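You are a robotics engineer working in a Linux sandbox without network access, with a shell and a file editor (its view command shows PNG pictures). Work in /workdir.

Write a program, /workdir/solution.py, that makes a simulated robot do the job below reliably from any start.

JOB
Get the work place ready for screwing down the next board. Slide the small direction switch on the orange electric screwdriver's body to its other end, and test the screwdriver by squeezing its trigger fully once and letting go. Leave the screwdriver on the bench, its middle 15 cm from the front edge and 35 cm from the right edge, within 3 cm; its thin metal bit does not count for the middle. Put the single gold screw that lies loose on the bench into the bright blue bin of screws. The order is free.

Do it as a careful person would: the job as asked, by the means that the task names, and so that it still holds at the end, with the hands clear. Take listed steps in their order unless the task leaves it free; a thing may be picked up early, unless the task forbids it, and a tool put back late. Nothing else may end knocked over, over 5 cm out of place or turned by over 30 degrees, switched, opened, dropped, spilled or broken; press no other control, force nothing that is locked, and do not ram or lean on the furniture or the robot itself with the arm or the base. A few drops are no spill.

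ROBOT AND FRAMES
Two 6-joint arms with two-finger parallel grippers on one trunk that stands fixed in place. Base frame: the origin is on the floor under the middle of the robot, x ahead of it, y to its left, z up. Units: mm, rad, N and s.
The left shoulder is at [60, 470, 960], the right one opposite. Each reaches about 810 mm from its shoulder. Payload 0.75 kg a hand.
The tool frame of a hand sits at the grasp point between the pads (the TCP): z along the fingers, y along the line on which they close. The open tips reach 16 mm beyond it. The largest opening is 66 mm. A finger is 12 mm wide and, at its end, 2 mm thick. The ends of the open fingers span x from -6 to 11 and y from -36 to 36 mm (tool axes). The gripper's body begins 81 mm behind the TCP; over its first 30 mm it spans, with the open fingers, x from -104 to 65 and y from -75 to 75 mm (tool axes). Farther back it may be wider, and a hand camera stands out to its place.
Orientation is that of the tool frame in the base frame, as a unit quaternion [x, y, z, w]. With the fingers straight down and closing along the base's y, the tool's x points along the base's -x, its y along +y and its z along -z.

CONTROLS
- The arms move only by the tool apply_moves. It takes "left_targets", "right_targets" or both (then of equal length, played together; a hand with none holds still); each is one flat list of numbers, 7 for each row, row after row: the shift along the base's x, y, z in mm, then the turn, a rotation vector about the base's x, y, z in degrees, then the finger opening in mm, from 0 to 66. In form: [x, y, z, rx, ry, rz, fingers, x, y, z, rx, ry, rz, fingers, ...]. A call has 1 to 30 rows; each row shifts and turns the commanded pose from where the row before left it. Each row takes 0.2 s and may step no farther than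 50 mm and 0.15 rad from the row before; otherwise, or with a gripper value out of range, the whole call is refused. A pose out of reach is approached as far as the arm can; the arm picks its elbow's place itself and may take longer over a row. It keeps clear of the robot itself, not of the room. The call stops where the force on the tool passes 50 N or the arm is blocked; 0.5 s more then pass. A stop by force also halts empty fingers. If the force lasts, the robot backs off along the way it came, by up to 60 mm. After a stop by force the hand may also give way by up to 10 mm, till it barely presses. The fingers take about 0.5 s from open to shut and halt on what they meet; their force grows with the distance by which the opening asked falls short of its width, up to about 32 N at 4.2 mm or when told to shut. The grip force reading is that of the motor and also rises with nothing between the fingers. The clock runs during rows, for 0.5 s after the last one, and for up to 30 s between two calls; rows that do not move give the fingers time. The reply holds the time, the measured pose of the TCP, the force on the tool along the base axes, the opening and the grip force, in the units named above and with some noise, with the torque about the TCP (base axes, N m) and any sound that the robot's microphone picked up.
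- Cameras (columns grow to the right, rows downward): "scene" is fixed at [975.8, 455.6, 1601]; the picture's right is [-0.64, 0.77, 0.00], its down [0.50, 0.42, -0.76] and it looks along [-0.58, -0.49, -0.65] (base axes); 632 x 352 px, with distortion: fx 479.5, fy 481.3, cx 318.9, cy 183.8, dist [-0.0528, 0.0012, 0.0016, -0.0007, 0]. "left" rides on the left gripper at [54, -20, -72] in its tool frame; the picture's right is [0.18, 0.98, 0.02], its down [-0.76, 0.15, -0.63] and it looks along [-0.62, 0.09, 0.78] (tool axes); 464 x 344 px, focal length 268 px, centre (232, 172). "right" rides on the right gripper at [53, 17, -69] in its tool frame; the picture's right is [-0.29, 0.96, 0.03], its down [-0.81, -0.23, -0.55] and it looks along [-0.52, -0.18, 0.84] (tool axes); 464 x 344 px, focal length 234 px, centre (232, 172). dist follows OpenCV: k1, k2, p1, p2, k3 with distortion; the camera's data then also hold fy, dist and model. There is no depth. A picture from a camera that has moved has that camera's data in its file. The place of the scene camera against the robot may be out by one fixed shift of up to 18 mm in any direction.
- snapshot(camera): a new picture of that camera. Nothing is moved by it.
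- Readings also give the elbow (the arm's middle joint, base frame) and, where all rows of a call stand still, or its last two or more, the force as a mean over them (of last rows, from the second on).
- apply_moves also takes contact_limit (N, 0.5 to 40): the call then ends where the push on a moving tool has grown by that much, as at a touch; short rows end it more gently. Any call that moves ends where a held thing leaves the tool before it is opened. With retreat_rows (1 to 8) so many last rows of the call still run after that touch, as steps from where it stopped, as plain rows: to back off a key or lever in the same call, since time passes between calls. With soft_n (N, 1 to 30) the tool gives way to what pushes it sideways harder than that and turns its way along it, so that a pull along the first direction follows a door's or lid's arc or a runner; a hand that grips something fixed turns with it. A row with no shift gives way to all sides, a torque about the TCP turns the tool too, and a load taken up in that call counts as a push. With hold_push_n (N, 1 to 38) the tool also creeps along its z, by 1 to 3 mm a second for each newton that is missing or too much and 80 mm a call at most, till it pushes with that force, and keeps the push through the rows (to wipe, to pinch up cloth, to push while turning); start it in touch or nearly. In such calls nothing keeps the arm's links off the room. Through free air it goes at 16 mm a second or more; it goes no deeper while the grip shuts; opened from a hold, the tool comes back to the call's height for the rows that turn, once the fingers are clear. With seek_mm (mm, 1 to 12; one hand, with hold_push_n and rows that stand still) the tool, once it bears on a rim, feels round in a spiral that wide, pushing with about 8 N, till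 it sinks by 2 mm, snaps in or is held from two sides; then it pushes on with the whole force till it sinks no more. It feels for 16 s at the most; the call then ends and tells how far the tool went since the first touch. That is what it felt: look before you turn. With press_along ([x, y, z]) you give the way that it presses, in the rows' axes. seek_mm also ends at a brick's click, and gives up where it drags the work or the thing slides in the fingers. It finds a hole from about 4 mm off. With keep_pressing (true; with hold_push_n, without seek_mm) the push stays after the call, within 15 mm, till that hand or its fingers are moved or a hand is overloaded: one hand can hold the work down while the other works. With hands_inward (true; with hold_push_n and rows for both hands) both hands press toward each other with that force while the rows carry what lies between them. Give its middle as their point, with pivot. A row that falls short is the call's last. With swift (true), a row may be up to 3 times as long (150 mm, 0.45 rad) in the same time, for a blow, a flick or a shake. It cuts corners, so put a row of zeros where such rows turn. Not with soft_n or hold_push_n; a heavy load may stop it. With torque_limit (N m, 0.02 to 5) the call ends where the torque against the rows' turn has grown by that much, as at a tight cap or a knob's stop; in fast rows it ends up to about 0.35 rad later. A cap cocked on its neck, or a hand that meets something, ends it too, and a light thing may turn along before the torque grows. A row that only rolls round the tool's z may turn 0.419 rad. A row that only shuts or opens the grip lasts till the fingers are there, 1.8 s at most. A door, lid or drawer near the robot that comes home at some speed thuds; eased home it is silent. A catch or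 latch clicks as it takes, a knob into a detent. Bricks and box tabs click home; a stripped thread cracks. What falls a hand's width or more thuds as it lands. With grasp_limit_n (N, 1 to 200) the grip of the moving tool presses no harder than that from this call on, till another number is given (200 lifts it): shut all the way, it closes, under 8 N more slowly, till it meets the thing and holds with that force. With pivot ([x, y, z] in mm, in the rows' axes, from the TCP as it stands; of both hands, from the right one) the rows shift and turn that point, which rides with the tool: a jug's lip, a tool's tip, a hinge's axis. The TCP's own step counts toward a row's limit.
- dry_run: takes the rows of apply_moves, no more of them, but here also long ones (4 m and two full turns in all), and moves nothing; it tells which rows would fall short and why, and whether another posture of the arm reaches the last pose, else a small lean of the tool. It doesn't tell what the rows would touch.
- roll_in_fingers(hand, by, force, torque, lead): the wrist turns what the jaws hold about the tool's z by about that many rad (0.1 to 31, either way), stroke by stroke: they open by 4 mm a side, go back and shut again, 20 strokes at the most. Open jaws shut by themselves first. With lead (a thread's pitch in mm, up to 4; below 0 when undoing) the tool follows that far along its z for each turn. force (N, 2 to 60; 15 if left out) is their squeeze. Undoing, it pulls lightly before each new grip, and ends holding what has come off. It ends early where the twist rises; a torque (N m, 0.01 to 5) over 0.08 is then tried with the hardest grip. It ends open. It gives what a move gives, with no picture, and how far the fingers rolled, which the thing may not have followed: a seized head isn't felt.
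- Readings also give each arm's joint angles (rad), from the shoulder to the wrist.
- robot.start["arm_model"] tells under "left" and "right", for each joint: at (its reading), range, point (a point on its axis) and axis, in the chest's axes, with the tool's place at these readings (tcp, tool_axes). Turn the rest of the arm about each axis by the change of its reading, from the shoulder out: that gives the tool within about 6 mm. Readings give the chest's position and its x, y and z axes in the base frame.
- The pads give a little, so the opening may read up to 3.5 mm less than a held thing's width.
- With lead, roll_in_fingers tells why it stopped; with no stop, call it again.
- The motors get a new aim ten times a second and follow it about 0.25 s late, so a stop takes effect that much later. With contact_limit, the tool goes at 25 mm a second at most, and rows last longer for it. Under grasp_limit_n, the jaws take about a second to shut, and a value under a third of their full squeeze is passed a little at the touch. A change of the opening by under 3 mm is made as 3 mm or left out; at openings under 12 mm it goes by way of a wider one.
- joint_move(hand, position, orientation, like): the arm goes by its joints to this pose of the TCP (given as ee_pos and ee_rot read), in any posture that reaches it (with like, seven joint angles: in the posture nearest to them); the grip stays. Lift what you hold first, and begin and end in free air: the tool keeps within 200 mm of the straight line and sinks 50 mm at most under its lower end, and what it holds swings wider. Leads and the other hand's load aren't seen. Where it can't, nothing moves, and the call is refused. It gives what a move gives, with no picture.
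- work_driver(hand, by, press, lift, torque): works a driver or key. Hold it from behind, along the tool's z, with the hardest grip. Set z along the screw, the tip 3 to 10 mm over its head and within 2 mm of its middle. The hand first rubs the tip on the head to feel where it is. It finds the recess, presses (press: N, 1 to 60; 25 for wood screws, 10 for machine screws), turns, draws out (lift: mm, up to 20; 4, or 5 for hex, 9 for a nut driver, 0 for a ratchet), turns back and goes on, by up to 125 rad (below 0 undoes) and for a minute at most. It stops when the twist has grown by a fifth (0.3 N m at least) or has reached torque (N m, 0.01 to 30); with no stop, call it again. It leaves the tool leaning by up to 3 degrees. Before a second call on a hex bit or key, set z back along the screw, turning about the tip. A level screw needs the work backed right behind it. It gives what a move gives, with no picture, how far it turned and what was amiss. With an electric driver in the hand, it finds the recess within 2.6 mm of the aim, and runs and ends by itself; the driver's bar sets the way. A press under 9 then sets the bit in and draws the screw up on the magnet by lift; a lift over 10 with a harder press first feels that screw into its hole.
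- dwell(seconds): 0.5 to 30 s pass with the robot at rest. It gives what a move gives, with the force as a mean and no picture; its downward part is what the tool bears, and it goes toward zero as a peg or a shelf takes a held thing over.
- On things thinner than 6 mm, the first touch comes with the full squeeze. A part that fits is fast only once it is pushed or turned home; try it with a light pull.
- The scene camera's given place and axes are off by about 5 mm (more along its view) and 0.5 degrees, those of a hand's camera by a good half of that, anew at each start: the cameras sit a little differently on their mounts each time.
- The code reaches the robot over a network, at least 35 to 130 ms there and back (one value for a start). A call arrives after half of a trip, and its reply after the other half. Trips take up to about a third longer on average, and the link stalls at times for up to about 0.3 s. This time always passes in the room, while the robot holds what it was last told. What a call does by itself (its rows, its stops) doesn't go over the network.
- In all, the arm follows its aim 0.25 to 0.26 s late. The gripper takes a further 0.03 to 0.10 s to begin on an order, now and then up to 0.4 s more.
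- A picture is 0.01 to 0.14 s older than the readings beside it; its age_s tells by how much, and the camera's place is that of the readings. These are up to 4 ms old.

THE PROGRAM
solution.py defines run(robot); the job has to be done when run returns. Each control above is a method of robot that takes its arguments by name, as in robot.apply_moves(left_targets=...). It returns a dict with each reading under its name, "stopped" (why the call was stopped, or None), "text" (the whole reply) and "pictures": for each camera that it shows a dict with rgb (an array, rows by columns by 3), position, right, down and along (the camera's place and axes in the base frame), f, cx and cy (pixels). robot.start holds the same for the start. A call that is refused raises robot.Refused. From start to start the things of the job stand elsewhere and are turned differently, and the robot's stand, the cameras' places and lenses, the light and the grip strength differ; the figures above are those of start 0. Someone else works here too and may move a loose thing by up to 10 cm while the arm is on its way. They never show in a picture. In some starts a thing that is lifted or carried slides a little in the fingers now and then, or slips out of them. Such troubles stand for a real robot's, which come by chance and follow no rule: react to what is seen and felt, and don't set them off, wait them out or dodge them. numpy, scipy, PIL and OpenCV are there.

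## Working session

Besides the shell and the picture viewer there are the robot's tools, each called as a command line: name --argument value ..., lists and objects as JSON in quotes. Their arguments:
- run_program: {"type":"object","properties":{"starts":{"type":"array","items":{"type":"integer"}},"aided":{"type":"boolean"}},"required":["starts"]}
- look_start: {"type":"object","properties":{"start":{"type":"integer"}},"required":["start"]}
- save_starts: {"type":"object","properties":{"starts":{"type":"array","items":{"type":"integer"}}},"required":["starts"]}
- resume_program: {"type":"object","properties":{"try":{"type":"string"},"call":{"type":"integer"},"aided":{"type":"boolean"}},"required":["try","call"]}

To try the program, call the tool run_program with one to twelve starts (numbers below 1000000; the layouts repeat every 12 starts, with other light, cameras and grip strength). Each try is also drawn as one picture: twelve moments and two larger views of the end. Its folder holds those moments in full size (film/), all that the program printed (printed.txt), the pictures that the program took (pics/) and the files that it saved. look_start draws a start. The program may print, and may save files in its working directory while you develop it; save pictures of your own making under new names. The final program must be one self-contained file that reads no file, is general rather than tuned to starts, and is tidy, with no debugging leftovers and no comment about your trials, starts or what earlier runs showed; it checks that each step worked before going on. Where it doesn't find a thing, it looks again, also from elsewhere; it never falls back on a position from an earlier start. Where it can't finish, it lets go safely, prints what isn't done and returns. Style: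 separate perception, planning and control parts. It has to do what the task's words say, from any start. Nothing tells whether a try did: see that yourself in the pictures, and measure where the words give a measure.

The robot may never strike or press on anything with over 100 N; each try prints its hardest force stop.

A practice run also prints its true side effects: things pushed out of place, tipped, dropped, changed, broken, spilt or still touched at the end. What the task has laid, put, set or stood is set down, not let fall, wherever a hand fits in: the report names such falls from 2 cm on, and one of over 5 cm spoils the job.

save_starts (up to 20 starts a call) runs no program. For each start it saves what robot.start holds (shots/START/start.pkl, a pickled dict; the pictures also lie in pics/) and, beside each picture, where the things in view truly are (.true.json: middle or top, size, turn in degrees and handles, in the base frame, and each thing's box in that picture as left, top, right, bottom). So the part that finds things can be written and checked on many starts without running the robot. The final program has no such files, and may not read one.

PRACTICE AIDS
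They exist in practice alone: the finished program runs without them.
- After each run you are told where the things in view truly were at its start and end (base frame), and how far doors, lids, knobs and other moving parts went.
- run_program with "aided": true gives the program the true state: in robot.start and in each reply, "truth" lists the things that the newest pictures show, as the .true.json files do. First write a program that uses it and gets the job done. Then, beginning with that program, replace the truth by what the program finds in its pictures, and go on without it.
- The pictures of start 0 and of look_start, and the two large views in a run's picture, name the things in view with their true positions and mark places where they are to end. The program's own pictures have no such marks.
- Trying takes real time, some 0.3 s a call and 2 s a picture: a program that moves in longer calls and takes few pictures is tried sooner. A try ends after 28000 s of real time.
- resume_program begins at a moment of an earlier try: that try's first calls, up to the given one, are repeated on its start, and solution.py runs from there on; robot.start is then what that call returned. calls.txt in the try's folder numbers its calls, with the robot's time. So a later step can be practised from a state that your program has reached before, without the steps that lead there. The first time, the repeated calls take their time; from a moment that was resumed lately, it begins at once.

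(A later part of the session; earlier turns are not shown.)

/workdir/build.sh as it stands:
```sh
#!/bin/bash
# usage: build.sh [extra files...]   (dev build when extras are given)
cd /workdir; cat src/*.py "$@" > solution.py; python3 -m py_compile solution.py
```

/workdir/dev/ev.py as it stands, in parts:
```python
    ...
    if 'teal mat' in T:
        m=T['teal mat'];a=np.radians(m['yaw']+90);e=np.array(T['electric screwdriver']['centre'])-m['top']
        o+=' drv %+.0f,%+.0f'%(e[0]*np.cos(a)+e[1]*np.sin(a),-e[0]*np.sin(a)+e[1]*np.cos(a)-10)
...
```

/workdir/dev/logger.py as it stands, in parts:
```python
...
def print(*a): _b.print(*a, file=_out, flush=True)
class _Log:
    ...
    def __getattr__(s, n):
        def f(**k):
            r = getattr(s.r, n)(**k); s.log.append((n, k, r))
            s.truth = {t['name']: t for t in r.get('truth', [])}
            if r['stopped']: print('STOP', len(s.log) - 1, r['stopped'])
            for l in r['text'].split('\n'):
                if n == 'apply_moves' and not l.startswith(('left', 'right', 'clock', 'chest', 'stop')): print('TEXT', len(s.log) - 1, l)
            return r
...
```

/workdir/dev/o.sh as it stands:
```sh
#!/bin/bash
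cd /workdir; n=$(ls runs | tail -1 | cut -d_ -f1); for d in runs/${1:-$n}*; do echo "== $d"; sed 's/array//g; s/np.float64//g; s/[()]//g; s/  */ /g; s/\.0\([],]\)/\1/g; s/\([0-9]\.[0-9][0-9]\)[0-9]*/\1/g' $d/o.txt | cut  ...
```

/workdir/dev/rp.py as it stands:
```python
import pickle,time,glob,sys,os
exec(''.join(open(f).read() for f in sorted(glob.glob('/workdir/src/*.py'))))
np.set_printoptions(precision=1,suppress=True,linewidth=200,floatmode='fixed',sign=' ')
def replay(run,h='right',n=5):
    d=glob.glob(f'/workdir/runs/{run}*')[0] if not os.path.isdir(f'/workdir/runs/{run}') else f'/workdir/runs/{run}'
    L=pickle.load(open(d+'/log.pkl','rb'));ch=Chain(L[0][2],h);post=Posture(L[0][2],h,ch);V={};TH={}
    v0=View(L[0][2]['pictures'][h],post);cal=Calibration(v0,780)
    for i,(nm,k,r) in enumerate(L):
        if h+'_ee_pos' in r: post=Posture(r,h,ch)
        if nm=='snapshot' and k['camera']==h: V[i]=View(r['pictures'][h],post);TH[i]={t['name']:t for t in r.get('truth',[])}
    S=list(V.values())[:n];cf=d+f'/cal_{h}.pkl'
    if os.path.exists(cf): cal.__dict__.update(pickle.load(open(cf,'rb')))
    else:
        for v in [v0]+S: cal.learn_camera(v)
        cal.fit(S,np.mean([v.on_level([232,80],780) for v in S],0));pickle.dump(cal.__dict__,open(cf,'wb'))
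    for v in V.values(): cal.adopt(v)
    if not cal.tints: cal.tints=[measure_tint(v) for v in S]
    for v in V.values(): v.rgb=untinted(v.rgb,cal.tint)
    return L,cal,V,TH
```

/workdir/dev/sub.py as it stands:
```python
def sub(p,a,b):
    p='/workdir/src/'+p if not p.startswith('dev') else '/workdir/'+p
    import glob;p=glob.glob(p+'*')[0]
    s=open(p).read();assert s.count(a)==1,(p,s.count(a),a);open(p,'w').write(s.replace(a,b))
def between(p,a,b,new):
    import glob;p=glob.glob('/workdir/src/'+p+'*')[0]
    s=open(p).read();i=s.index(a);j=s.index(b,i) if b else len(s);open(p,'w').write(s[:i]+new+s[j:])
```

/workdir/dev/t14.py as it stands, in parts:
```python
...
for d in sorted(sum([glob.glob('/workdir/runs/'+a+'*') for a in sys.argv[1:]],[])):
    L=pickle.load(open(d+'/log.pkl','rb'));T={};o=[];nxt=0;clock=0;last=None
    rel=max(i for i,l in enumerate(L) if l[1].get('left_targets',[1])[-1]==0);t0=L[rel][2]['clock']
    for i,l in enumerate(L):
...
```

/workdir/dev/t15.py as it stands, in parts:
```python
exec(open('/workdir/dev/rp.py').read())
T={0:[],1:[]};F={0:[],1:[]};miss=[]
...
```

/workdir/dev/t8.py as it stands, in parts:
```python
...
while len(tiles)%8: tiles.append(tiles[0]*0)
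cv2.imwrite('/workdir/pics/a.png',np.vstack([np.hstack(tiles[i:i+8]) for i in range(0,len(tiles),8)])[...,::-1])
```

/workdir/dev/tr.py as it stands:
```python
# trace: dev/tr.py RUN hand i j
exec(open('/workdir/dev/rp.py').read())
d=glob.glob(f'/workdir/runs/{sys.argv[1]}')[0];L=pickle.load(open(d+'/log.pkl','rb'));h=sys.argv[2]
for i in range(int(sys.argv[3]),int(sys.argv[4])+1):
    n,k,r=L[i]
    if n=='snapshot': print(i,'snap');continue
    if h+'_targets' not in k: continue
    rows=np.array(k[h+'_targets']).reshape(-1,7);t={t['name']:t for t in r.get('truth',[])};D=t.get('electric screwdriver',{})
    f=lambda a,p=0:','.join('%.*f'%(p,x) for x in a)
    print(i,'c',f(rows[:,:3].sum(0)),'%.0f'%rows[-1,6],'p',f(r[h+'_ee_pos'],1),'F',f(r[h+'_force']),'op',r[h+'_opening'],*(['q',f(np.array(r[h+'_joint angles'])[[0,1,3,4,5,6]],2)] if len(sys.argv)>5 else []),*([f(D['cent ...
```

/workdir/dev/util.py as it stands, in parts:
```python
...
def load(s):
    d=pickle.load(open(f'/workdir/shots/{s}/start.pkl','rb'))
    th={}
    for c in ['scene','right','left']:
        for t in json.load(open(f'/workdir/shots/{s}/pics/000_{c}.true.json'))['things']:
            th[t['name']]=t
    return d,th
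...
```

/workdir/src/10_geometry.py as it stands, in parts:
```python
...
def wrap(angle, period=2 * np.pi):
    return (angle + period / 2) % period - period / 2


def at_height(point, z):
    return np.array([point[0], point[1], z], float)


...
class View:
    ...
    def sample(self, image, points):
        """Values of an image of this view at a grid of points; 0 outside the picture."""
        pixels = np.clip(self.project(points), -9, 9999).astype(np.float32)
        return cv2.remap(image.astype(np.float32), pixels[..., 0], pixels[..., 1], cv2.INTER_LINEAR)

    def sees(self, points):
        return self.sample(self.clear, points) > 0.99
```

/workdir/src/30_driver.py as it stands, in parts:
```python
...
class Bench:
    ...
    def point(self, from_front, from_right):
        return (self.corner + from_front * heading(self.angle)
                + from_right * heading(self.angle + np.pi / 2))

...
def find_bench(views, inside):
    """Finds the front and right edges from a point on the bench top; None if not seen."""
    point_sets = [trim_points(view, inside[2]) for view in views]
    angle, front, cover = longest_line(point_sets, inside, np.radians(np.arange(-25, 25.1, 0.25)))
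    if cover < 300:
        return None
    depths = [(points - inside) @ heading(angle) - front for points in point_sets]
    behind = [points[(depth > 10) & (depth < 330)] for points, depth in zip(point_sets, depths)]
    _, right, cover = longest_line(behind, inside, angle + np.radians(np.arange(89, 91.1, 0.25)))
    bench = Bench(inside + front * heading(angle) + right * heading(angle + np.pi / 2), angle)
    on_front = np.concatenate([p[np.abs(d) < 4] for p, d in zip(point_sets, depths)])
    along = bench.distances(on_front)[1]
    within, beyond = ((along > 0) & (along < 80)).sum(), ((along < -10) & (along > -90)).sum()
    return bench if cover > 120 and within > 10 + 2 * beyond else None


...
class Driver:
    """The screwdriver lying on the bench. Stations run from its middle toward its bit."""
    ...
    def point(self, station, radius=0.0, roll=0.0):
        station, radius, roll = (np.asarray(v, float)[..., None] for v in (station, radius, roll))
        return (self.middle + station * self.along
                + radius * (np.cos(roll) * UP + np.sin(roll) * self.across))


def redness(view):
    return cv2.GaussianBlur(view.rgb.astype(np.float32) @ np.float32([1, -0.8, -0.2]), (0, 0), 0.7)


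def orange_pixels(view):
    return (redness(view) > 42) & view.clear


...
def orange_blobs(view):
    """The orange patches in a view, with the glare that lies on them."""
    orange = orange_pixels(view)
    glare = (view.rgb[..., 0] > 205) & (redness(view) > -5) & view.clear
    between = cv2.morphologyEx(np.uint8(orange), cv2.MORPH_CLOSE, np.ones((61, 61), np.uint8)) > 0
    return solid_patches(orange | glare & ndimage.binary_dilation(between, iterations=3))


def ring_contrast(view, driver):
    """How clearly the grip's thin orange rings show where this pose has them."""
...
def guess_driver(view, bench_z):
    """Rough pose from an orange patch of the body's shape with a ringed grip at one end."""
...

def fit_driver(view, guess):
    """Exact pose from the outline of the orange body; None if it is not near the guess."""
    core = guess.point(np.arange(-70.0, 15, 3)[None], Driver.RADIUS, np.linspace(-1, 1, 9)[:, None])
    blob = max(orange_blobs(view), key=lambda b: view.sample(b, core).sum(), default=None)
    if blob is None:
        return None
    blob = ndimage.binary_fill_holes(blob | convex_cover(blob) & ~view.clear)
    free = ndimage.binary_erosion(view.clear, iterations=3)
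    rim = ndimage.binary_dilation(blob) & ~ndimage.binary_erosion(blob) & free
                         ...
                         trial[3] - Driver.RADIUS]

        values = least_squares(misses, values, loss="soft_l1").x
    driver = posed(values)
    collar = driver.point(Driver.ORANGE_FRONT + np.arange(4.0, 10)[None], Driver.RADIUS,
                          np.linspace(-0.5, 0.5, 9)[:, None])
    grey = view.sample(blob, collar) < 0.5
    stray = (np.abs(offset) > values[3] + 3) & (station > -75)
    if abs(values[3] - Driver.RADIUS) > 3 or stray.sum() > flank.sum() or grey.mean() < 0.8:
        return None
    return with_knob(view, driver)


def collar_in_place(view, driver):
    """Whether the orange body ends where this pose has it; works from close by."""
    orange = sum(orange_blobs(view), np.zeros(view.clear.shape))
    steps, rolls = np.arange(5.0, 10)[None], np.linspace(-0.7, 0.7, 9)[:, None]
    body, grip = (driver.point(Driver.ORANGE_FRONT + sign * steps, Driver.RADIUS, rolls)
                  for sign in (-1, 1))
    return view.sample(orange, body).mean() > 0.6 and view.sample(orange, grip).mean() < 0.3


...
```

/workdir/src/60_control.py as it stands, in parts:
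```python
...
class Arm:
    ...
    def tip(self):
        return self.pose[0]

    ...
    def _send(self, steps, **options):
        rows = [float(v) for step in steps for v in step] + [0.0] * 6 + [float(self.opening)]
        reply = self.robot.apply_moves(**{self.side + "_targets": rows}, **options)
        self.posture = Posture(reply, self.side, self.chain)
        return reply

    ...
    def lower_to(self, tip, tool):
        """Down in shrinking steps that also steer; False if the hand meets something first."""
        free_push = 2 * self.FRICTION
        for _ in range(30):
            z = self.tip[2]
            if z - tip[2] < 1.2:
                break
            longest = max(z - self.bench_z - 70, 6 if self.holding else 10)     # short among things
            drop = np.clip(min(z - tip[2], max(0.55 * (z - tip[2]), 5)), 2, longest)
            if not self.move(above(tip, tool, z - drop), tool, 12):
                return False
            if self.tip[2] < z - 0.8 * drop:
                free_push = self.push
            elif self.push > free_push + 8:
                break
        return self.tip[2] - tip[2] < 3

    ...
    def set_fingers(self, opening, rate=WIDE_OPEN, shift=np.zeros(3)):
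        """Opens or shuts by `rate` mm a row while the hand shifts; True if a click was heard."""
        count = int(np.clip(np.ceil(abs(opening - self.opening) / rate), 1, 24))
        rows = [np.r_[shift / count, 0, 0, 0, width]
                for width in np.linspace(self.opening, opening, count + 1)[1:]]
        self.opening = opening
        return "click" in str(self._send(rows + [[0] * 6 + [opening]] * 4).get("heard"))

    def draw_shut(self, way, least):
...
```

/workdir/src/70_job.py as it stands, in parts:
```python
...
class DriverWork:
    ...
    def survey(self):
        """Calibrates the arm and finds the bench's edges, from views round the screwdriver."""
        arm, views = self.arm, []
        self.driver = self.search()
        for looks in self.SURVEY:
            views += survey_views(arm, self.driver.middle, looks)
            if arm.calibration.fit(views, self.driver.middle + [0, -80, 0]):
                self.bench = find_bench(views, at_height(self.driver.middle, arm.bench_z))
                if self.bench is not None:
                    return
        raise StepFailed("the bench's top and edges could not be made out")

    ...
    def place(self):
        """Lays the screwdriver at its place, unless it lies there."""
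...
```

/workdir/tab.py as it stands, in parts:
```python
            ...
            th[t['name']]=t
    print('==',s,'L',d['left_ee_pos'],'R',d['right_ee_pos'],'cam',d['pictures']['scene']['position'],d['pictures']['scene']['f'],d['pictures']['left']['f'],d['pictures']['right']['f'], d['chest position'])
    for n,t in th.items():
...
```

```bash
cd /workdir && cat > dev/t20.py <<'E'
exec(open('/workdir/dev/rp.py').read())
import inspect
src=open('/workdir/src/30_driver.py').read()
f=src[src.index('def fit_driver'):src.index('def collar_in_place')]
f=f.replace('< 24:\n            return None','< 24:\n            return "few",gate,(flank & (offset > 0)).sum(), (flank & (offset < 0)).sum(), front.sum()').replace('    if abs(values[3] - Driver.RADIUS) > 3','    return values, stray.sum(), flank.sum(), front.sum(), round(grey.mean(),2)\n    if abs(values[3] - Driver.RADIUS) > 3').replace('def fit_driver','def dbg')
exec(f)
L,cal,V,TH=replay(sys.argv[1],'right');print(cal.tint*100);ims=[]
for i,v in V.items():
    t=TH[i].get('electric screwdriver')
    if not t or v.place[2]-cal.bench_z<125: continue
    tr=Driver(at_height(t['centre'],cal.bench_z+Driver.RADIUS),wrap(np.radians(t['yaw']+180)))
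    e=fit_driver(v,tr)
    print(i,'%.0f'%(v.place[2]-cal.bench_z),bool(e),bool(guess_driver(v,cal.bench_z)),'ring %.1f'%ring_contrast(v,tr),dbg(v,tr))
    if not e and len(ims)<6:
        im=v.rgb.copy()
        for b in orange_blobs(v): im[b&~ndimage.binary_erosion(b)]=(0,255,0)
        ims.append(im[:200])
while len(ims)%3: ims.append(ims[0]*0)
cv2.imwrite('/workdir/pics/a.png',np.vstack([np.hstack(ims[i:i+3]) for i in range(0,len(ims),3)])[...,::-1])
E
python3 dev/t20.py 027_start123 | sed 's/np.int64//g; s/np.float64//g; s/array//'
```

```text
[ 108.3  100.0   98.9]
3 371 True True ring 35.0 (([ -0.5, -11.7,  -0.7,  24.3]), (0), (186), (32), (1.0))
5 328 True True ring 30.7 (([ -1.9, -15.2,  -0.6,  23.9]), (0), (248), (56), (1.0))
7 349 False False ring 27.6 (([ -0.8, -25.8,  -0.3,  23.5]), (0), (241), (56), (0.44))
9 347 False False ring 0.0 None
11 309 False False ring 0.0 None
13 250 True False ring 0.0 (([ -0.9, -13.3,  -0.6,  23.4]), (0), (344), (66), (1.0))
15 204 True True ring 34.2 (([ -0.9, -13.2,  -0.7,  23.5]), (0), (419), (80), (1.0))
88 213 True True ring 37.2 (([ -1.1, -14.1,  -0.6,  23.5]), (0), (423), (77), (1.0))
95 154 True False ring 0.0 (([ -0.7, -12.9,  -0.4,  23.0]), (0), (520), (110), (1.0))
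137 236 True False ring 26.5 (([  0.1, -16.0,  -0.3,  23.2]), (0), (403), (109), (0.98))
139 197 True True ring 32.7 (([  0.7, -11.8,  -0.5,  23.3]), (0), (481), (89), (1.0))
146 154 True True ring 37.0 (([  0.9, -11.5,  -0.4,  23.6]), (0), (496), (87), (1.0))
183 224 True True ring 31.7 (([  0.6, -12.2,  -0.5,  23.4]), (0), (426), (81), (1.0))
185 223 False False ring 25.9 (([  2.2, -24.6,  -0.4,  23.3]), (0), (421), (100), (0.69))
187 353 True False ring 0.0 (([  1.4, -11.6,  -0.4,  24.3]), (0), (218), (37), (1.0))
190 334 True True ring 28.7 (([  0.1, -11.6,  -0.4,  24.2]), (0), (245), (45), (1.0))
192 212 False False ring 30.5 (([  1.6, -25.9,  -0.3,  23.2]), (0), (437), (102), (0.78))
194 356 True False ring 0.0 (([  1.4, -11.5,  -0.3,  24.3]), (0), (218), (38), (1.0))
197 335 True True ring 23.0 (([  0.5, -12.1,  -0.2,  24.1]), (0), (244), (46), (1.0))
199 255 False False ring 23.9 (([  1.1, -27.7,  -0.2,  23.1]), (0), (404), (82), (0.78))
201 359 True False ring 0.0 (([  1.0, -10.9,  -0.4,  24.4]), (0), (217), (38), (1.0))
204 331 True True ring 24.3 (([  0.9, -12.2,  -0.3,  24.1]), (0), (247), (46), (1.0))
206 228 False False ring 0.0 (([  1.4, -26.2,  -0.3,  23.2]), (0), (331), (90), (0.78))
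208 358 True False ring 0.0 (([  1.6, -12.4,  -0.5,  24.4]), (0), (217), (38), (1.0))
211 334 True True ring 27.0 (([  0.3, -12.3,  -0.3,  24.1]), (0), (247), (45), (1.0))
213 295 True True ring 27.4 (([  0.9, -12.8,  -0.5,  23.6]), (0), (309), (57), (1.0))
218 157 True True ring 49.9 (([  0.9, -11.3,  -0.5,  23.3]), (0), (345), (82), (1.0))
234 225 False False ring 26.5 (([  2.1, -22.5,  -1.1,  23.2]), (0), (405), (116), (0.39))
236 374 True False ring 0.0 (([  1.1, -11.0,  -1.2,  24.4]), (0), (208), (36), (1.0))
239 335 False False ring 22.4 (([  1.8, -26.0,  -1.0,  23.6]), (0), (240), (47), (0.72))
241 345 True True ring 30.7 (([  0.4, -12.2,  -1.1,  23.8]), (0), (257), (50), (1.0))
243 330 True True ring 24.0 (([  1.3, -12.6,  -1.1,  23.7]), (0), (256), (50), (1.0))
245 225 True True ring 32.8 (([  0.7, -11.8,  -1.1,  23.5]), (0), (414), (78), (1.0))
```

View /workdir/pics/a.png

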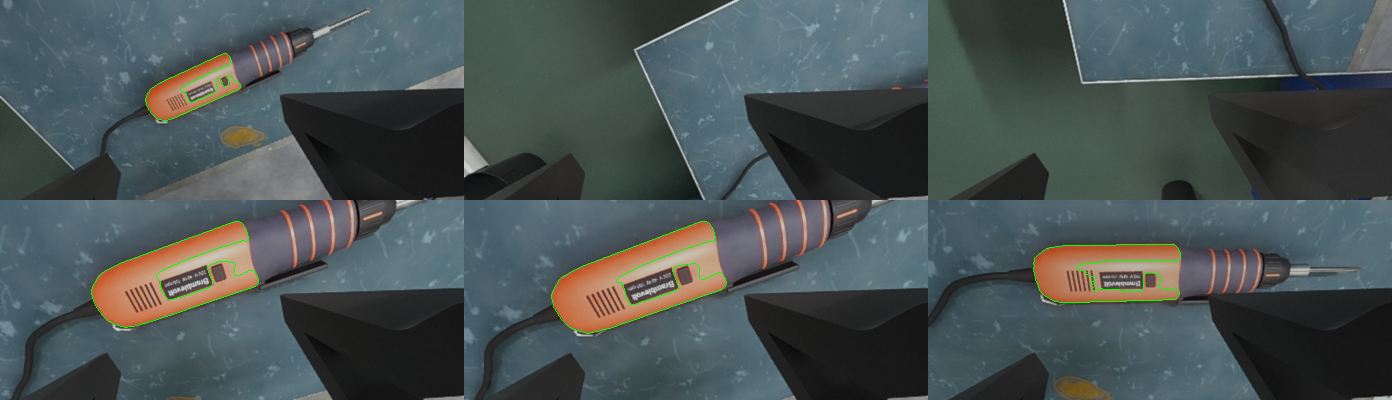

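```bash
cd /workdir && cat > dev/t21.py <<'E'
exec(open('/workdir/dev/rp.py').read())
# per run: worst (lowest) redness on the body's front band with its red/median ratio; highest redness on the collar
for r in sorted(sum([glob.glob('/workdir/runs/'+a+'*') for a in sys.argv[1:]],[])):
    r=os.path.basename(r)
    L,cal,V,TH=replay(r,'right');off=0;B=[];C=[];M=[]
    for i,v in V.items():
        t=TH[i].get('electric screwdriver')
        if not t or v.place[2]-cal.bench_z<125: continue
        tr=Driver(at_height(t['centre'],cal.bench_z+Driver.RADIUS),wrap(np.radians(t['yaw']+180)))
        e=fit_driver(v,replace(tr,middle=tr.middle+off))
        if e: off=e.middle-tr.middle
        d=replace(tr,middle=tr.middle+off);o=orange_pixels(v)
        if o.sum()<500: continue
        med=np.median(v.rgb[...,0][o]);R=redness(v);M.append((med,np.median(R[o])))
        for st,A in ((np.arange(12,17.),B),(np.arange(25,31.),C)):
            p=d.point(st[None],22.3,np.linspace(-.5,.5,30)[:,None])
            if v.sees(p).all():
                a=v.sample(R,p).ravel();b=v.sample(v.rgb[...,0],p).ravel();k=a.argmin() if A is B else b.argmax();A.append((a[k],b[k],100*b[k]/med))
    print(r,'med',np.median(M,0).astype(int),'body',np.array(min(B)).astype(int),'collar',np.array(max(C,key=lambda c:c[1])).astype(int),'%.0f'%max(C)[0],flush=True)
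E
python3 dev/t21.py 013 014 019 024 027
```

```text
013_start40 med [ 228   87] body [  27  234   98] collar [   3  130   52] 3
013_start41 med [ 253  104] body [  39  255  100] collar [   0  126   50] -0
013_start42 med [ 253   79] body [   0  254  100] collar [   4  172   68] 4
013_start43 med [ 229   79] body [-18  80  35] collar [ 127  242  100] 141
013_start44 med [ 245   89] body [  32  255  100] collar [   1  136   53] 6
013_start45 med [ 250   90] body [  21  255  100] collar [ -2 139  54] 1
014_start46 med [ 232   96] body [  25  227  104] collar [   2  135   53] 3
014_start47 med [ 242   89] body [  29  253  103] collar [   2  138   54] 2
014_start48 med [ 252   81] body [   0  254  100] collar [   1  165   65] 5
014_start49 med [ 244   91] body [  18  254  101] collar [   2  145   57] 51
014_start50 med [ 242   74] body [   1  254  101] collar [   1  158   62] 4
014_start51 med [ 253   80] body [   0  255  100] collar [   1  165   65] 5
014_start52 med [ 217   74] body [  15  225  103] collar [   1  138   55] 6
014_start53 med [ 214   82] body [  16  233  101] collar [   2  132   56] 5
014_start54 med [ 247   85] body [  12  245  101] collar [   0  142   56] 3
014_start55 med [ 253   77] body [-24 109  42] collar [ 151  255  100] 151
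014_start56 med [ 251   78] body [   6  255  100] collar [ -1 147  57] 2
014_start57 med [ 252   81] body [   0  253  100] collar [   4  177   70] 7
019_start60 med [ 239   94] body [  20  220  101] collar [   1  141   55] 3
019_start63 med [ 228   98] body [  18  230  103] collar [   3  131   54] 5
019_start68 med [ 253   86] body [  23  255  100] collar [   2  144   57] 4
019_start70 med [ 213   77] body [  18  222  104] collar [   1  132   55] 7
019_start73 med [ 244   93] body [   2  254  101] collar [ -1 145  57] 2
019_start74 med [ 254   77] body [   0  254  100] collar [   0  166   65] 5
019_start76 med [ 252   94] body [  23  255  100] collar [   0  135   52] 2
019_start81 med [ 223   95] body [  25  211  102] collar [   2  118   49] 4
024_start127 med [ 225   92] body [-21  95  37] collar [ 161  248   98] 162
027_start123 med [ 209   86] body [ 13  94  48] collar [  34  196  101] 35
```

```bash
cd /workdir && python3 dev/reg.py 013 014 019 024 027 | tail -1 && python3 - <<'E'
exec(open('/workdir/dev/sub.py').read())
sub('30','''    orange = orange_pixels(view)
    glare = (view.rgb[..., 0] > 205) & (redness(view) > -5) & view.clear
''','''    orange, red = orange_pixels(view), view.rgb[..., 0]
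    if not orange.any():
        return []
    glare = (red > 0.82 * np.median(red[orange])) & (redness(view) > -5) & view.clear
''')
sub('60','''            elif self.push > free_push + 8:
                break
''','''            elif self.push > free_push + (1 if self.holding and z - tip[2] < 3 else 8):
                break
''')
sub('60','''        self.opening = opening
        return "click" in str(self._send(rows + [[0] * 6 + [opening]] * 4).get("heard"))
''','''        self.opening, pause = opening, [[0] * 6 + [opening]] * 4
        replies = [self._send(rows + pause)]
        if replies[0]["stopped"] or "out of reach" in replies[0]["text"]:      # cut short
            replies.append(self._send(pause))
        return any("click" in str(reply.get("heard")) for reply in replies)
''')
E
python3 dev/reg.py 013 014 019 024 027 | cut -c1-48 | tail -30; python3 dev/reg.py 013 014 019 024 027 | tail -1; grep -h "out of reach" runs/01[349]*/o.txt runs/02*/o.txt | cut -c1-200 | head
```

```text
{'guess': 365, 'fit': 418, 'knob': 415, 'n': 488, 'collar': np.int64(57), 'ncollar': 57, 'bin': 195, 'false bin': 0, 'screw': 125, 'false screw': 309}
013_start40 KKKg-KKKKCKKKKKKCK     B-B----B--BBB
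013_start41 KKK--KKKKCKKKKKKCK     B-B----B--BB-
013_start42 KKK--KKKKKKKCKKKKKKCK  BB-----B--BB-
013_start43 KKK--KKK-KKKCKKKKKKCK  B-B----BB-BBB
013_start44 KKKg-KKKKCKKKKKKCK     B-B----BB-BBB
013_start45 KKK--KK-KKKKCKKKKKKCK  -BB-B-BBB-BBB
014_start46 KKK--KKKKCKKKKKKCK     B-B----BB-BBB
014_start47 KKKK-KKKKCKKKKKKCK     BBB----BB-BBB
014_start48 KKKK-KKKKCKKKKKKCK     B-B----BB-BBB
014_start49 gKK--KKKKCKKKKKKCK     -BB-B--BB--BB
014_start50 KKK--KKKKCKKKKKKCK     BB-----B--BB-
014_start51 KKK--KKKKCKKKKKKCK     BB-----B--BB-
014_start52 KKK--KKKKCKKKKKKCK     B-B----B--BBB
014_start53 KKK--KK-K-KKCKKKKKKCK  B-B----BB-BBB
014_start54 KKKg-KKKKCKKKKKKCK     BBB----BB-BBB
014_start55 KKK--KKKFKKKCKKKKKKCK  B-B----BB-BBB
014_start56 KKK--KKKKCKKKKKKCK     B-B----BB-BBB
014_start57 KKKg-KKKKCKKKKKKCK     -BB-BBBBB-BBB
019_start60 KKK--KKKKCKKCKKKKKKCK  B-B----B--BBB
019_start63 KKKg-KKKKCKKKKKKCK     BB-----B--B-B
019_start68 KKKg-KKKKCKKKKKKCK     B-B----BB-BBB
019_start70 KKKK-KKKKCKKKKKKCK     B-B----B--BBB
019_start73 KKK--KKKKCKKKKKKCK     -BB-B--BB-BBB
019_start74 KKK--KK-K-KKCKKKKKKCK  BB-----B--B-B
019_start76 KKK--KKKKCKKKKKKCK     B-B----BB-BBB
019_start81 KKK--KKKKCKKKKKKCK     -BB-BBBBB-BBB
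024_start127 -KK--KKF-KKKCKKKKKKCK  B-B----BBBBB
027_start123 KKK--KKKKCKKKKKKKKKKKKKKKKKKCKKKKKK
{'guess': 374, 'fit': 426, 'knob': 424, 'n': 488
{'guess': 374, 'fit': 426, 'knob': 424, 'n': 488, 'collar': np.int64(57), 'ncollar': 57, 'bin': 195, 'false bin': 0, 'screw': 125, 'false screw': 309}
```

```bash
cd /workdir && python3 - <<'E'
exec(open('/workdir/dev/sub.py').read())
sub('70','''                self.bench = find_bench(views, at_height(self.driver.middle, arm.bench_z))
''','''                self.driver = guess_driver(views[0], arm.bench_z) or self.driver
                self.bench = find_bench(views, at_height(self.driver.middle, arm.bench_z))
''')
sub('dev/logger.py',"not l.startswith(('left', 'right', 'clock', 'chest', 'stop'))","('reach' in l or not l.startswith(('left', 'right', 'clock', 'chest', 'stop')))")
import glob,pickle,numpy as np
for d in sorted(glob.glob('runs/01[349]*')+glob.glob('runs/02[47]*')):
    L=pickle.load(open(d+'/log.pkl','rb'))
    for i,(n,k,r) in enumerate(L):
        for l in r.get('text','').split('\n'):
            if 'reach' in l: print(d,i,len(list(k.values())[0])//7,l[:200])
    i=[i for i,(n,k,r) in enumerate(L) if k.get('left_targets',[1])[-1]==0][0]
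    print(d[5:],L[i-1][2]['left_force'],L[i][2]['left_force'],'%.1f'%(L[i][2]['left_ee_pos'][2]-L[i-1][2]['left_ee_pos'][2]),L[i][2]['left_opening'])
E
```

```text
013_start40 [-10.8, 8.8, 11.9] [0.4, -0.4, 16.8] -0.1 4.9
013_start41 [-8.5, 9.9, 12.1] [-6.1, 7.4, 7.8] -0.2 1.8
013_start42 [4.6, -6.8, 15.0] [4.4, -4.6, 12.9] 0.0 1.8
013_start43 [-0.8, 1.6, 10.6] [-3.4, 4.5, 10.3] 0.2 1.9
013_start44 [-5.3, 6.1, 12.8] [-7.6, 9.4, 7.3] -0.8 1.9
013_start45 [14.4, -17.5, 10.2] [4.3, 3.5, 12.2] -0.4 1.9
014_start46 [-8.0, 9.7, 11.8] [-5.7, 5.2, 9.0] 0.0 4.6
014_start47 [-11.3, 10.9, 10.2] [-3.7, 4.7, 10.8] 0.0 4.7
014_start48 [15.0, -13.4, 11.2] [1.4, -2.3, 6.4] 0.2 1.7
014_start49 [-4.2, 9.0, 11.5] [-5.9, 8.6, 10.6] 0.3 4.8
014_start50 [8.9, -8.7, 16.5] [5.1, -3.3, 14.2] -0.1 3.0
014_start51 [7.0, -5.8, 12.5] [-1.5, 4.6, 14.5] -0.2 1.9
014_start52 [-1.8, 1.8, 12.2] [-11.7, 10.7, 11.3] 0.0 4.7
014_start53 [-6.7, 11.9, 10.3] [-5.0, 5.9, 9.9] 0.2 1.9
014_start54 [-8.3, 8.7, 10.6] [-8.1, 7.3, 8.8] -0.1 1.8
014_start55 [3.2, -3.1, 11.7] [-1.7, -0.2, 7.2] -0.3 2.0
014_start56 [-7.8, 14.9, 14.8] [-1.2, 0.5, 9.3] -1.0 4.5
014_start57 [-3.2, 5.1, 10.7] [-1.1, 1.1, 11.0] -0.1 1.7
019_start60 [14.6, -14.1, 11.0] [5.8, -1.5, 13.7] -0.4 5.7
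019_start63 [10.7, -10.8, 11.3] [0.9, 2.4, 9.8] 0.1 4.6
019_start68 [3.7, -7.3, 12.3] [-3.1, 1.6, 5.3] -0.9 1.7
runs/019_start70 126 10 right hand out of reach, approached as far as the arm can: row 1 (row 1: the arm can't take that pose from this posture; short by 0.0 mm and 0.052 rad)
019_start70 [3.4, -3.1, 13.9] [1.7, -1.8, 12.8] 0.1 2.0
019_start73 [-10.2, 15.5, 10.6] [-7.5, 10.6, 10.9] -0.2 1.8
019_start74 [-13.8, 11.3, 11.4] [-6.3, 3.6, 12.1] -0.1 2.0
019_start76 [-7.8, 9.8, 11.1] [-6.3, 6.2, 11.8] -0.1 1.9
019_start81 [6.8, -8.7, 11.9] [-2.2, 7.2, 11.1] 0.1 4.8
024_start127 [-4.1, 8.7, 14.2] [-5.3, 3.8, 10.2] -0.1 4.5
027_start123 [-12.3, 10.5, 11.9] [-2.0, 4.0, 13.1] -0.2 2.0
```

```bash
cd /workdir && python3 dev/tr.py 019_start70 right 112 129 q; ./build.sh dev/logger.py
```

```text
112 c 0,-1,-6 36 p 478.7,-311.0,828.2 F 15,6,-10 op 43.7 q 0.37,0.50,1.66,-0.02,0.98,1.83 481,-302,822 0.0
113 c 0,-2,-6 36 p 479.0,-311.2,827.1 F 11,5,-6 op 43.7 q 0.37,0.50,1.66,-0.02,0.97,1.83 481,-302,822 0.0
114 c -0,-1,-6 36 p 479.9,-312.0,826.9 F -4,-1,-5 op 43.7 q 0.37,0.50,1.66,-0.02,0.97,1.83 482,-303,821 0.0
115 c -1,-1,-6 36 p 478.5,-313.3,823.4 F -15,-6,-3 op 43.7 q 0.37,0.51,1.66,-0.02,0.97,1.83 481,-304,818 0.0
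116 c 0,1,-6 36 p 478.8,-313.3,817.8 F -16,-6,-3 op 43.7 q 0.37,0.53,1.65,-0.02,0.97,1.83 481,-304,812 -0.0
117 c 0,1,-5 36 p 481.3,-312.3,814.7 F -2,-1,-0 op 43.7 q 0.37,0.54,1.65,-0.02,0.95,1.83 484,-303,809 0.0
118 c -2,-0,-5 36 p 480.9,-312.5,811.9 F 2,1,-0 op 43.7 q 0.37,0.54,1.66,-0.02,0.95,1.83 483,-303,806 0.0
119 c -2,-0,-2 36 p 480.5,-312.9,811.4 F -3,-3,4 op 43.7 q 0.37,0.54,1.66,-0.03,0.94,1.84 483,-303,806 0.0
120 c -2,0,-2 36 p 480.6,-312.9,811.4 F 5,1,6 op 43.7 q 0.37,0.54,1.66,-0.03,0.94,1.84 483,-303,806 -0.0
121 c -2,0,-2 36 p 480.8,-313.0,811.2 F -2,-1,10 op 43.7 q 0.37,0.54,1.66,-0.03,0.94,1.83 483,-303,806 0.0
122 c -2,0,-2 36 p 480.8,-313.0,811.2 F 13,3,12 op 43.7 q 0.37,0.54,1.66,-0.03,0.94,1.83 483,-303,806 0.0
123 c -2,0,-2 36 p 480.7,-312.9,811.2 F 7,0,12 op 43.7 q 0.37,0.54,1.66,-0.03,0.94,1.83 483,-303,806 0.0
124 c -2,0,-2 36 p 480.7,-312.9,811.2 F 7,-1,13 op 43.7 q 0.37,0.54,1.66,-0.03,0.94,1.83 483,-303,806 0.0
125 c -2,0,-2 36 p 480.7,-312.9,811.2 F 7,0,14 op 43.7 q 0.37,0.54,1.66,-0.03,0.94,1.83 483,-303,806 0.0
126 c 0,0,0 66 p 480.7,-312.9,811.2 F 3,2,4 op 44.1 q 0.37,0.54,1.66,-0.03,0.94,1.83 483,-303,806 0.0
127 c 3,1,11 66 p 472.1,-312.2,800.4 F 16,5,-4 op 65.9 q 0.38,0.54,1.71,-0.03,0.89,1.84 483,-303,805 0.0
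128 c 4,1,11 66 p 473.6,-310.8,807.3 F 13,4,-7 op 65.9 q 0.38,0.52,1.71,-0.03,0.89,1.84 483,-303,805 0.0
129 c 7,-3,102 66 p 480.7,-311.4,906.0 F -0,1,-8 op 65.9 q 0.37,0.39,1.55,-0.03,1.20,1.83 483,-303,805 0.0
```

run_program --starts '[70,127,123,132,133,134,137,141]' --aided true

```text
start 70: the program ran to its end; ended at 228 s after 183 calls; force stops 0; side effects: none; picture: runs/031_start70/film.png
truly, at the start (base frame, mm): screwdriver trigger middle [542.0, -248.0, 805.0], turned to -0.0 degrees (shut 0.0, open 6.0); electric screwdriver middle [524.0, -297.0, 805.0], turned -85.0 degrees; teal mat top [481.0, -313.0, 784.0], turned -85.0 degrees; thin stray screw middle [363.0, 50.0, 786.0], turned -85.0 degrees; bright blue parts bin middle [406.0, 242.0, 806.0], turned -72.0 degrees; screwdriver bit middle [508.0, -155.0, 805.0], turned to -0.0 degrees (shut 0.0, open 360.0); torque ring middle [512.0, -196.0, 805.0], turned to -0.0 degrees (shut -60.0, open 60.0)
truly, at the end (base frame, mm): screwdriver trigger middle [497.0, -252.0, 805.0], turned to -0.0 degrees (shut 0.0, open 6.0); electric screwdriver middle [481.0, -301.0, 805.0], turned -83.0 degrees; teal mat top [481.0, -313.0, 784.0], turned -85.0 degrees; thin stray screw middle [404.0, 245.0, 806.0], turned -49.0 degrees; bright blue parts bin middle [406.0, 242.0, 806.0], turned -72.0 degrees; torque ring middle [466.0, -201.0, 805.0], turned to -0.0 degrees (shut -60.0, open 60.0); screwdriver bit middle [461.0, -160.0, 805.0], turned to -12195.8 degrees (shut 0.0, open 360.0)
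truly, parts that move: screwdriver trigger turns from 0 (shut) to 6 (open) degrees: -0 at the start, -0 to 6 on the way, -0 at the end; screwdriver bit turns from 0 (shut) to 360 (open) degrees: -0 at the start, -12195.8 to -0 on the way, -12195.8 at the end; torque ring turns from -60 (shut) to 60 (open) degrees: -0 at the start, -0 to -0 on the way, -0 at the end; direction switch slides from 0 (shut) to 9 (open) mm: 0 at the start, 0 to 9 on the way, 9 at the end; air screwdriver bit turns from 0 (shut) to 360 (open) degrees: 0 at the start, 0 to 0 on the way, 0 at the end

start 127: the program ran to its end; ended at 235 s after 179 calls; force stops 0; side effects: none; picture: runs/031_start127/film.png
truly, at the start (base frame, mm): direction switch middle [429.0, -135.0, 828.0], slid to 0.0 (shut 0.0, open 9.0); screwdriver trigger middle [452.0, -91.0, 804.0], turned to -0.0 degrees (shut 0.0, open 6.0); electric screwdriver middle [432.0, -139.0, 804.0], turned -87.0 degrees; teal mat top [387.0, -236.0, 782.0], turned -87.0 degrees; thin stray screw middle [282.0, 131.0, 784.0], turned -87.0 degrees; bright blue parts bin middle [309.0, 215.0, 805.0], turned -142.0 degrees; screwdriver bit middle [422.0, 3.0, 804.0], turned to -0.0 degrees (shut 0.0, open 360.0); torque ring middle [424.0, -39.0, 804.0], turned to -0.0 degrees (shut -60.0, open 60.0)
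truly, at the end (base frame, mm): screwdriver trigger middle [406.0, -174.0, 804.0], turned to -0.0 degrees (shut 0.0, open 6.0); electric screwdriver middle [389.0, -222.0, 804.0], turned -85.0 degrees; teal mat top [387.0, -236.0, 782.0], turned -87.0 degrees; thin stray screw middle [304.0, 211.0, 805.0], turned 31.0 degrees; bright blue parts bin middle [309.0, 215.0, 805.0], turned -142.0 degrees; torque ring middle [377.0, -122.0, 804.0], turned to 0.0 degrees (shut -60.0, open 60.0); power board middle [654.0, 377.0, 821.0], turned -84.0 degrees; screwdriver bit middle [373.0, -81.0, 804.0], turned to -10925.1 degrees (shut 0.0, open 360.0); screwdriver cord middle [693.0, -444.0, 787.0]; aluminium chassis plate middle [676.0, 355.0, 829.0], turned -84.0 degrees
truly, parts that move: direction switch slides from 0 (shut) to 9 (open) mm: 0 at the start, 0 to 9 on the way, 9 at the end; screwdriver trigger turns from 0 (shut) to 6 (open) degrees: -0 at the start, -0 to 6 on the way, -0 at the end; screwdriver bit turns from 0 (shut) to 360 (open) degrees: -0 at the start, -10925.1 to -0 on the way, -10925.1 at the end; torque ring turns from -60 (shut) to 60 (open) degrees: -0 at the start, -0 to -0 on the way, 0 at the end; air screwdriver bit turns from 0 (shut) to 360 (open) degrees: 0 at the start, 0 to 0 on the way, 0 at the end

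start 123: the program ran to its end; ended at 257 s after 196 calls; force stops 0; side effects: none; picture: runs/031_start123/film.png
truly, at the start (base frame, mm): screwdriver trigger middle [607.0, -270.0, 796.0], turned to -0.0 degrees (shut 0.0, open 6.0); electric screwdriver middle [589.0, -318.0, 796.0], turned -86.0 degrees; bright blue parts bin middle [590.0, 284.0, 797.0], turned 74.0 degrees; torque ring middle [578.0, -218.0, 796.0], turned to -0.0 degrees (shut -60.0, open 60.0); screwdriver bit middle [575.0, -177.0, 796.0], turned to -0.0 degrees (shut 0.0, open 360.0)
truly, at the end (base frame, mm): screwdriver trigger middle [563.0, -186.0, 796.0], turned to -0.0 degrees (shut 0.0, open 6.0); electric screwdriver middle [547.0, -235.0, 796.0], turned -83.0 degrees; teal mat top [547.0, -245.0, 774.0], turned -86.0 degrees; thin stray screw middle [590.0, 280.0, 796.0], turned 116.0 degrees; bright blue parts bin middle [590.0, 284.0, 797.0], turned 74.0 degrees; torque ring middle [531.0, -135.0, 796.0], turned to -0.0 degrees (shut -60.0, open 60.0); screwdriver bit middle [526.0, -94.0, 796.0], turned to -11904.6 degrees (shut 0.0, open 360.0)
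truly, parts that move: screwdriver trigger turns from 0 (shut) to 6 (open) degrees: -0 at the start, -0 to 6 on the way, -0 at the end; torque ring turns from -60 (shut) to 60 (open) degrees: -0 at the start, -0 to -0 on the way, -0 at the end; screwdriver bit turns from 0 (shut) to 360 (open) degrees: -0 at the start, -11904.6 to -0 on the way, -11904.6 at the end; direction switch slides from 0 (shut) to 9 (open) mm: 0 at the start, 0 to 9 on the way, 9 at the end; air screwdriver bit turns from 0 (shut) to 360 (open) degrees: 0 at the start, 0 to 0 on the way, 0 at the end

start 132: the program ran to its end; ended at 248 s after 189 calls; force stops 0; side effects: none; picture: runs/031_start132/film.png
truly, at the start (base frame, mm): screwdriver trigger middle [585.0, -261.0, 804.0], turned to -0.0 degrees (shut 0.0, open 6.0); electric screwdriver middle [560.0, -306.0, 804.0], turned -93.0 degrees; teal mat top [542.0, -291.0, 782.0], turned -94.0 degrees; thin stray screw middle [479.0, 85.0, 784.0], turned -94.0 degrees; bright blue parts bin middle [474.0, 282.0, 805.0], turned -55.0 degrees; torque ring middle [563.0, -205.0, 804.0], turned to -0.0 degrees (shut -60.0, open 60.0); screwdriver bit middle [566.0, -164.0, 804.0], turned to -0.0 degrees (shut 0.0, open 360.0)
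truly, at the end (base frame, mm): screwdriver trigger middle [567.0, -236.0, 804.0], turned to -0.0 degrees (shut 0.0, open 6.0); electric screwdriver middle [544.0, -283.0, 804.0], turned -92.0 degrees; thin stray screw middle [469.0, 280.0, 805.0], turned -29.0 degrees; bright blue parts bin middle [474.0, 282.0, 805.0], turned -55.0 degrees; torque ring middle [544.0, -182.0, 804.0], turned to -0.0 degrees (shut -60.0, open 60.0); screwdriver bit middle [545.0, -140.0, 804.0], turned to -10568.1 degrees (shut 0.0, open 360.0)
truly, parts that move: screwdriver trigger turns from 0 (shut) to 6 (open) degrees: -0 at the start, -0 to 6 on the way, -0 at the end; torque ring turns from -60 (shut) to 60 (open) degrees: -0 at the start, -0 to -0 on the way, -0 at the end; screwdriver bit turns from 0 (shut) to 360 (open) degrees: -0 at the start, -10568.1 to -0 on the way, -10568.1 at the end; direction switch slides from 0 (shut) to 9 (open) mm: 0 at the start, 0 to 9 on the way, 9 at the end; air screwdriver bit turns from 0 (shut) to 360 (open) degrees: 0 at the start, 0 to 0 on the way, 0 at the end

start 133: the program ran to its end; ended at 240 s after 177 calls; force stops 0; side effects: none; picture: runs/031_start133/film.png
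truly, at the start (base frame, mm): direction switch middle [368.0, -399.0, 824.0], slid to 0.0 (shut 0.0, open 9.0); screwdriver trigger middle [396.0, -358.0, 800.0], turned to -0.0 degrees (shut 0.0, open 6.0); electric screwdriver middle [371.0, -403.0, 800.0], turned -94.0 degrees; teal mat top [358.0, -318.0, 778.0], turned -94.0 degrees; bright blue parts bin middle [440.0, 155.0, 801.0], turned 127.0 degrees; torque ring middle [374.0, -302.0, 800.0], turned to -0.0 degrees (shut -60.0, open 60.0); screwdriver bit middle [377.0, -261.0, 800.0], turned to -0.0 degrees (shut 0.0, open 360.0); dark blue parts bin middle [670.0, 643.0, 798.0], turned -95.0 degrees; power board middle [694.0, 260.0, 818.0], turned -91.0 degrees
truly, at the end (base frame, mm): direction switch middle [356.0, -311.0, 824.0], slid to 9.0 (shut 0.0, open 9.0); screwdriver trigger middle [383.0, -260.0, 800.0], turned to -0.0 degrees (shut 0.0, open 6.0); electric screwdriver middle [359.0, -306.0, 800.0], turned -92.0 degrees; teal mat top [358.0, -318.0, 778.0], turned -94.0 degrees; thin stray screw middle [436.0, 154.0, 801.0], turned 47.0 degrees; bright blue parts bin middle [440.0, 155.0, 801.0], turned 127.0 degrees; torque ring middle [360.0, -205.0, 800.0], turned to -0.0 degrees (shut -60.0, open 60.0); screwdriver bit middle [361.0, -164.0, 800.0], turned to -15283.7 degrees (shut 0.0, open 360.0); screwdriver cord middle [641.0, -569.0, 784.0]; power board middle [694.0, 260.0, 818.0], turned -91.0 degrees
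truly, parts that move: direction switch slides from 0 (shut) to 9 (open) mm: 0 at the start, 0 to 9 on the way, 9 at the end; screwdriver trigger turns from 0 (shut) to 6 (open) degrees: -0 at the start, -0 to 6 on the way, -0 at the end; torque ring turns from -60 (shut) to 60 (open) degrees: -0 at the start, -0 to -0 on the way, -0 at the end; screwdriver bit turns from 0 (shut) to 360 (open) degrees: -0 at the start, -15283.7 to -0 on the way, -15283.7 at the end; air screwdriver bit turns from 0 (shut) to 360 (open) degrees: 0 at the start, 0 to 0 on the way, 0 at the end; air screwdriver lever turns from 0 (shut) to 6 (open) degrees: -0 at the start, -0 to -0 on the way, -0 at the end

start 134: the program ran to its end; ended at 268 s after 192 calls; force stops 0; side effects: none; picture: runs/031_start134/film.png
truly, at the start (base frame, mm): screwdriver trigger middle [528.0, -270.0, 805.0], turned to -0.0 degrees (shut 0.0, open 6.0); electric screwdriver middle [502.0, -316.0, 805.0], turned -94.0 degrees; teal mat top [487.0, -248.0, 783.0], turned -94.0 degrees; bright blue parts bin middle [538.0, 332.0, 806.0], turned -75.0 degrees; screwdriver bit middle [509.0, -174.0, 805.0], turned to -0.0 degrees (shut 0.0, open 360.0); torque ring middle [506.0, -215.0, 805.0], turned to 0.0 degrees (shut -60.0, open 60.0)
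truly, at the end (base frame, mm): direction switch middle [483.0, -245.0, 829.0], slid to 9.0 (shut 0.0, open 9.0); screwdriver trigger middle [509.0, -194.0, 805.0], turned to -0.0 degrees (shut 0.0, open 6.0); electric screwdriver middle [486.0, -240.0, 805.0], turned -92.0 degrees; teal mat top [487.0, -248.0, 783.0], turned -94.0 degrees; thin stray screw middle [533.0, 326.0, 807.0], turned -74.0 degrees; bright blue parts bin middle [538.0, 332.0, 806.0], turned -75.0 degrees; torque ring middle [486.0, -139.0, 805.0], turned to 0.0 degrees (shut -60.0, open 60.0); screwdriver bit middle [487.0, -98.0, 805.0], turned to -11190.7 degrees (shut 0.0, open 360.0)
truly, parts that move: screwdriver trigger turns from 0 (shut) to 6 (open) degrees: -0 at the start, -0 to 6 on the way, -0 at the end; screwdriver bit turns from 0 (shut) to 360 (open) degrees: -0 at the start, -11190.7 to -0 on the way, -11190.7 at the end; torque ring turns from -60 (shut) to 60 (open) degrees: 0 at the start, 0 to 0 on the way, 0 at the end; direction switch slides from 0 (shut) to 9 (open) mm: 0 at the start, 0 to 9 on the way, 9 at the end; air screwdriver bit turns from 0 (shut) to 360 (open) degrees: 0 at the start, 0 to 0 on the way, 0 at the end

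start 137: the program ran to its end; ended at 251 s after 189 calls; force stops 0; side effects: none; picture: runs/031_start137/film.png
truly, at the start (base frame, mm): direction switch middle [470.0, -319.0, 819.0], slid to 0.0 (shut 0.0, open 9.0); screwdriver trigger middle [492.0, -274.0, 795.0], turned to -0.0 degrees (shut 0.0, open 6.0); electric screwdriver middle [474.0, -323.0, 795.0], turned -85.0 degrees; teal mat top [421.0, -266.0, 773.0], turned -85.0 degrees; thin stray screw middle [302.0, 96.0, 775.0], turned -85.0 degrees; bright blue parts bin middle [297.0, 316.0, 796.0], turned 40.0 degrees; screwdriver bit middle [458.0, -181.0, 795.0], turned to -0.0 degrees (shut 0.0, open 360.0); torque ring middle [462.0, -222.0, 795.0], turned to 0.0 degrees (shut -60.0, open 60.0)
truly, at the end (base frame, mm): direction switch middle [415.0, -262.0, 819.0], slid to 9.0 (shut 0.0, open 9.0); screwdriver trigger middle [434.0, -208.0, 795.0], turned to -0.0 degrees (shut 0.0, open 6.0); electric screwdriver middle [418.0, -257.0, 795.0], turned -84.0 degrees; teal mat top [421.0, -266.0, 773.0], turned -85.0 degrees; thin stray screw middle [290.0, 317.0, 797.0], turned 16.0 degrees; bright blue parts bin middle [297.0, 316.0, 796.0], turned 40.0 degrees; torque ring middle [403.0, -157.0, 795.0], turned to -0.0 degrees (shut -60.0, open 60.0); power board middle [665.0, 356.0, 813.0], turned -82.0 degrees; screwdriver bit middle [399.0, -116.0, 795.0], turned to -11389.9 degrees (shut 0.0, open 360.0); aluminium chassis plate middle [687.0, 335.0, 821.0], turned -82.0 degrees
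truly, parts that move: direction switch slides from 0 (shut) to 9 (open) mm: 0 at the start, 0 to 9 on the way, 9 at the end; screwdriver trigger turns from 0 (shut) to 6 (open) degrees: -0 at the start, -0 to 6 on the way, -0 at the end; screwdriver bit turns from 0 (shut) to 360 (open) degrees: -0 at the start, -11389.9 to -0 on the way, -11389.9 at the end; torque ring turns from -60 (shut) to 60 (open) degrees: 0 at the start, 0 to 0 on the way, -0 at the end; air screwdriver bit turns from 0 (shut) to 360 (open) degrees: 0 at the start, 0 to 0 on the way, 0 at the end

start 141: the program ran to its end; ended at 251 s after 188 calls; force stops 0; side effects: none; picture: runs/031_start141/film.png
truly, at the start (base frame, mm): screwdriver trigger middle [466.0, -347.0, 792.0], turned to -0.0 degrees (shut 0.0, open 6.0); electric screwdriver middle [443.0, -394.0, 792.0], turned -91.0 degrees; teal mat top [393.0, -307.0, 770.0], turned -91.0 degrees; bright blue parts bin middle [456.0, 68.0, 793.0], turned -33.0 degrees; torque ring middle [442.0, -292.0, 792.0], turned to 0.0 degrees (shut -60.0, open 60.0); screwdriver bit middle [443.0, -251.0, 792.0], turned to -0.0 degrees (shut 0.0, open 360.0); dark blue parts bin middle [664.0, 665.0, 790.0], turned -93.0 degrees; power board middle [705.0, 284.0, 810.0], turned -88.0 degrees
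truly, at the end (base frame, mm): direction switch middle [393.0, -303.0, 817.0], slid to 9.0 (shut 0.0, open 9.0); screwdriver trigger middle [418.0, -251.0, 792.0], turned to -0.0 degrees (shut 0.0, open 6.0); electric screwdriver middle [396.0, -298.0, 792.0], turned -90.0 degrees; teal mat top [393.0, -307.0, 770.0], turned -91.0 degrees; thin stray screw middle [461.0, 66.0, 794.0], turned 142.0 degrees; bright blue parts bin middle [456.0, 68.0, 793.0], turned -33.0 degrees; torque ring middle [393.0, -197.0, 792.0], turned to -0.0 degrees (shut -60.0, open 60.0); screwdriver bit middle [394.0, -156.0, 792.0], turned to -13515.0 degrees (shut 0.0, open 360.0); power board middle [705.0, 284.0, 810.0], turned -88.0 degrees
truly, parts that move: screwdriver trigger turns from 0 (shut) to 6 (open) degrees: -0 at the start, -0 to 6 on the way, -0 at the end; torque ring turns from -60 (shut) to 60 (open) degrees: 0 at the start, 0 to 0 on the way, -0 at the end; screwdriver bit turns from 0 (shut) to 360 (open) degrees: -0 at the start, -13515 to -0 on the way, -13515 at the end; direction switch slides from 0 (shut) to 9 (open) mm: 0 at the start, 0 to 9 on the way, 9 at the end; air screwdriver bit turns from 0 (shut) to 360 (open) degrees: 0 at the start, 0 to 0 on the way, 0 at the end; air screwdriver lever turns from 0 (shut) to 6 (open) degrees: -0 at the start, -0 to -0 on the way, -0 at the end
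```

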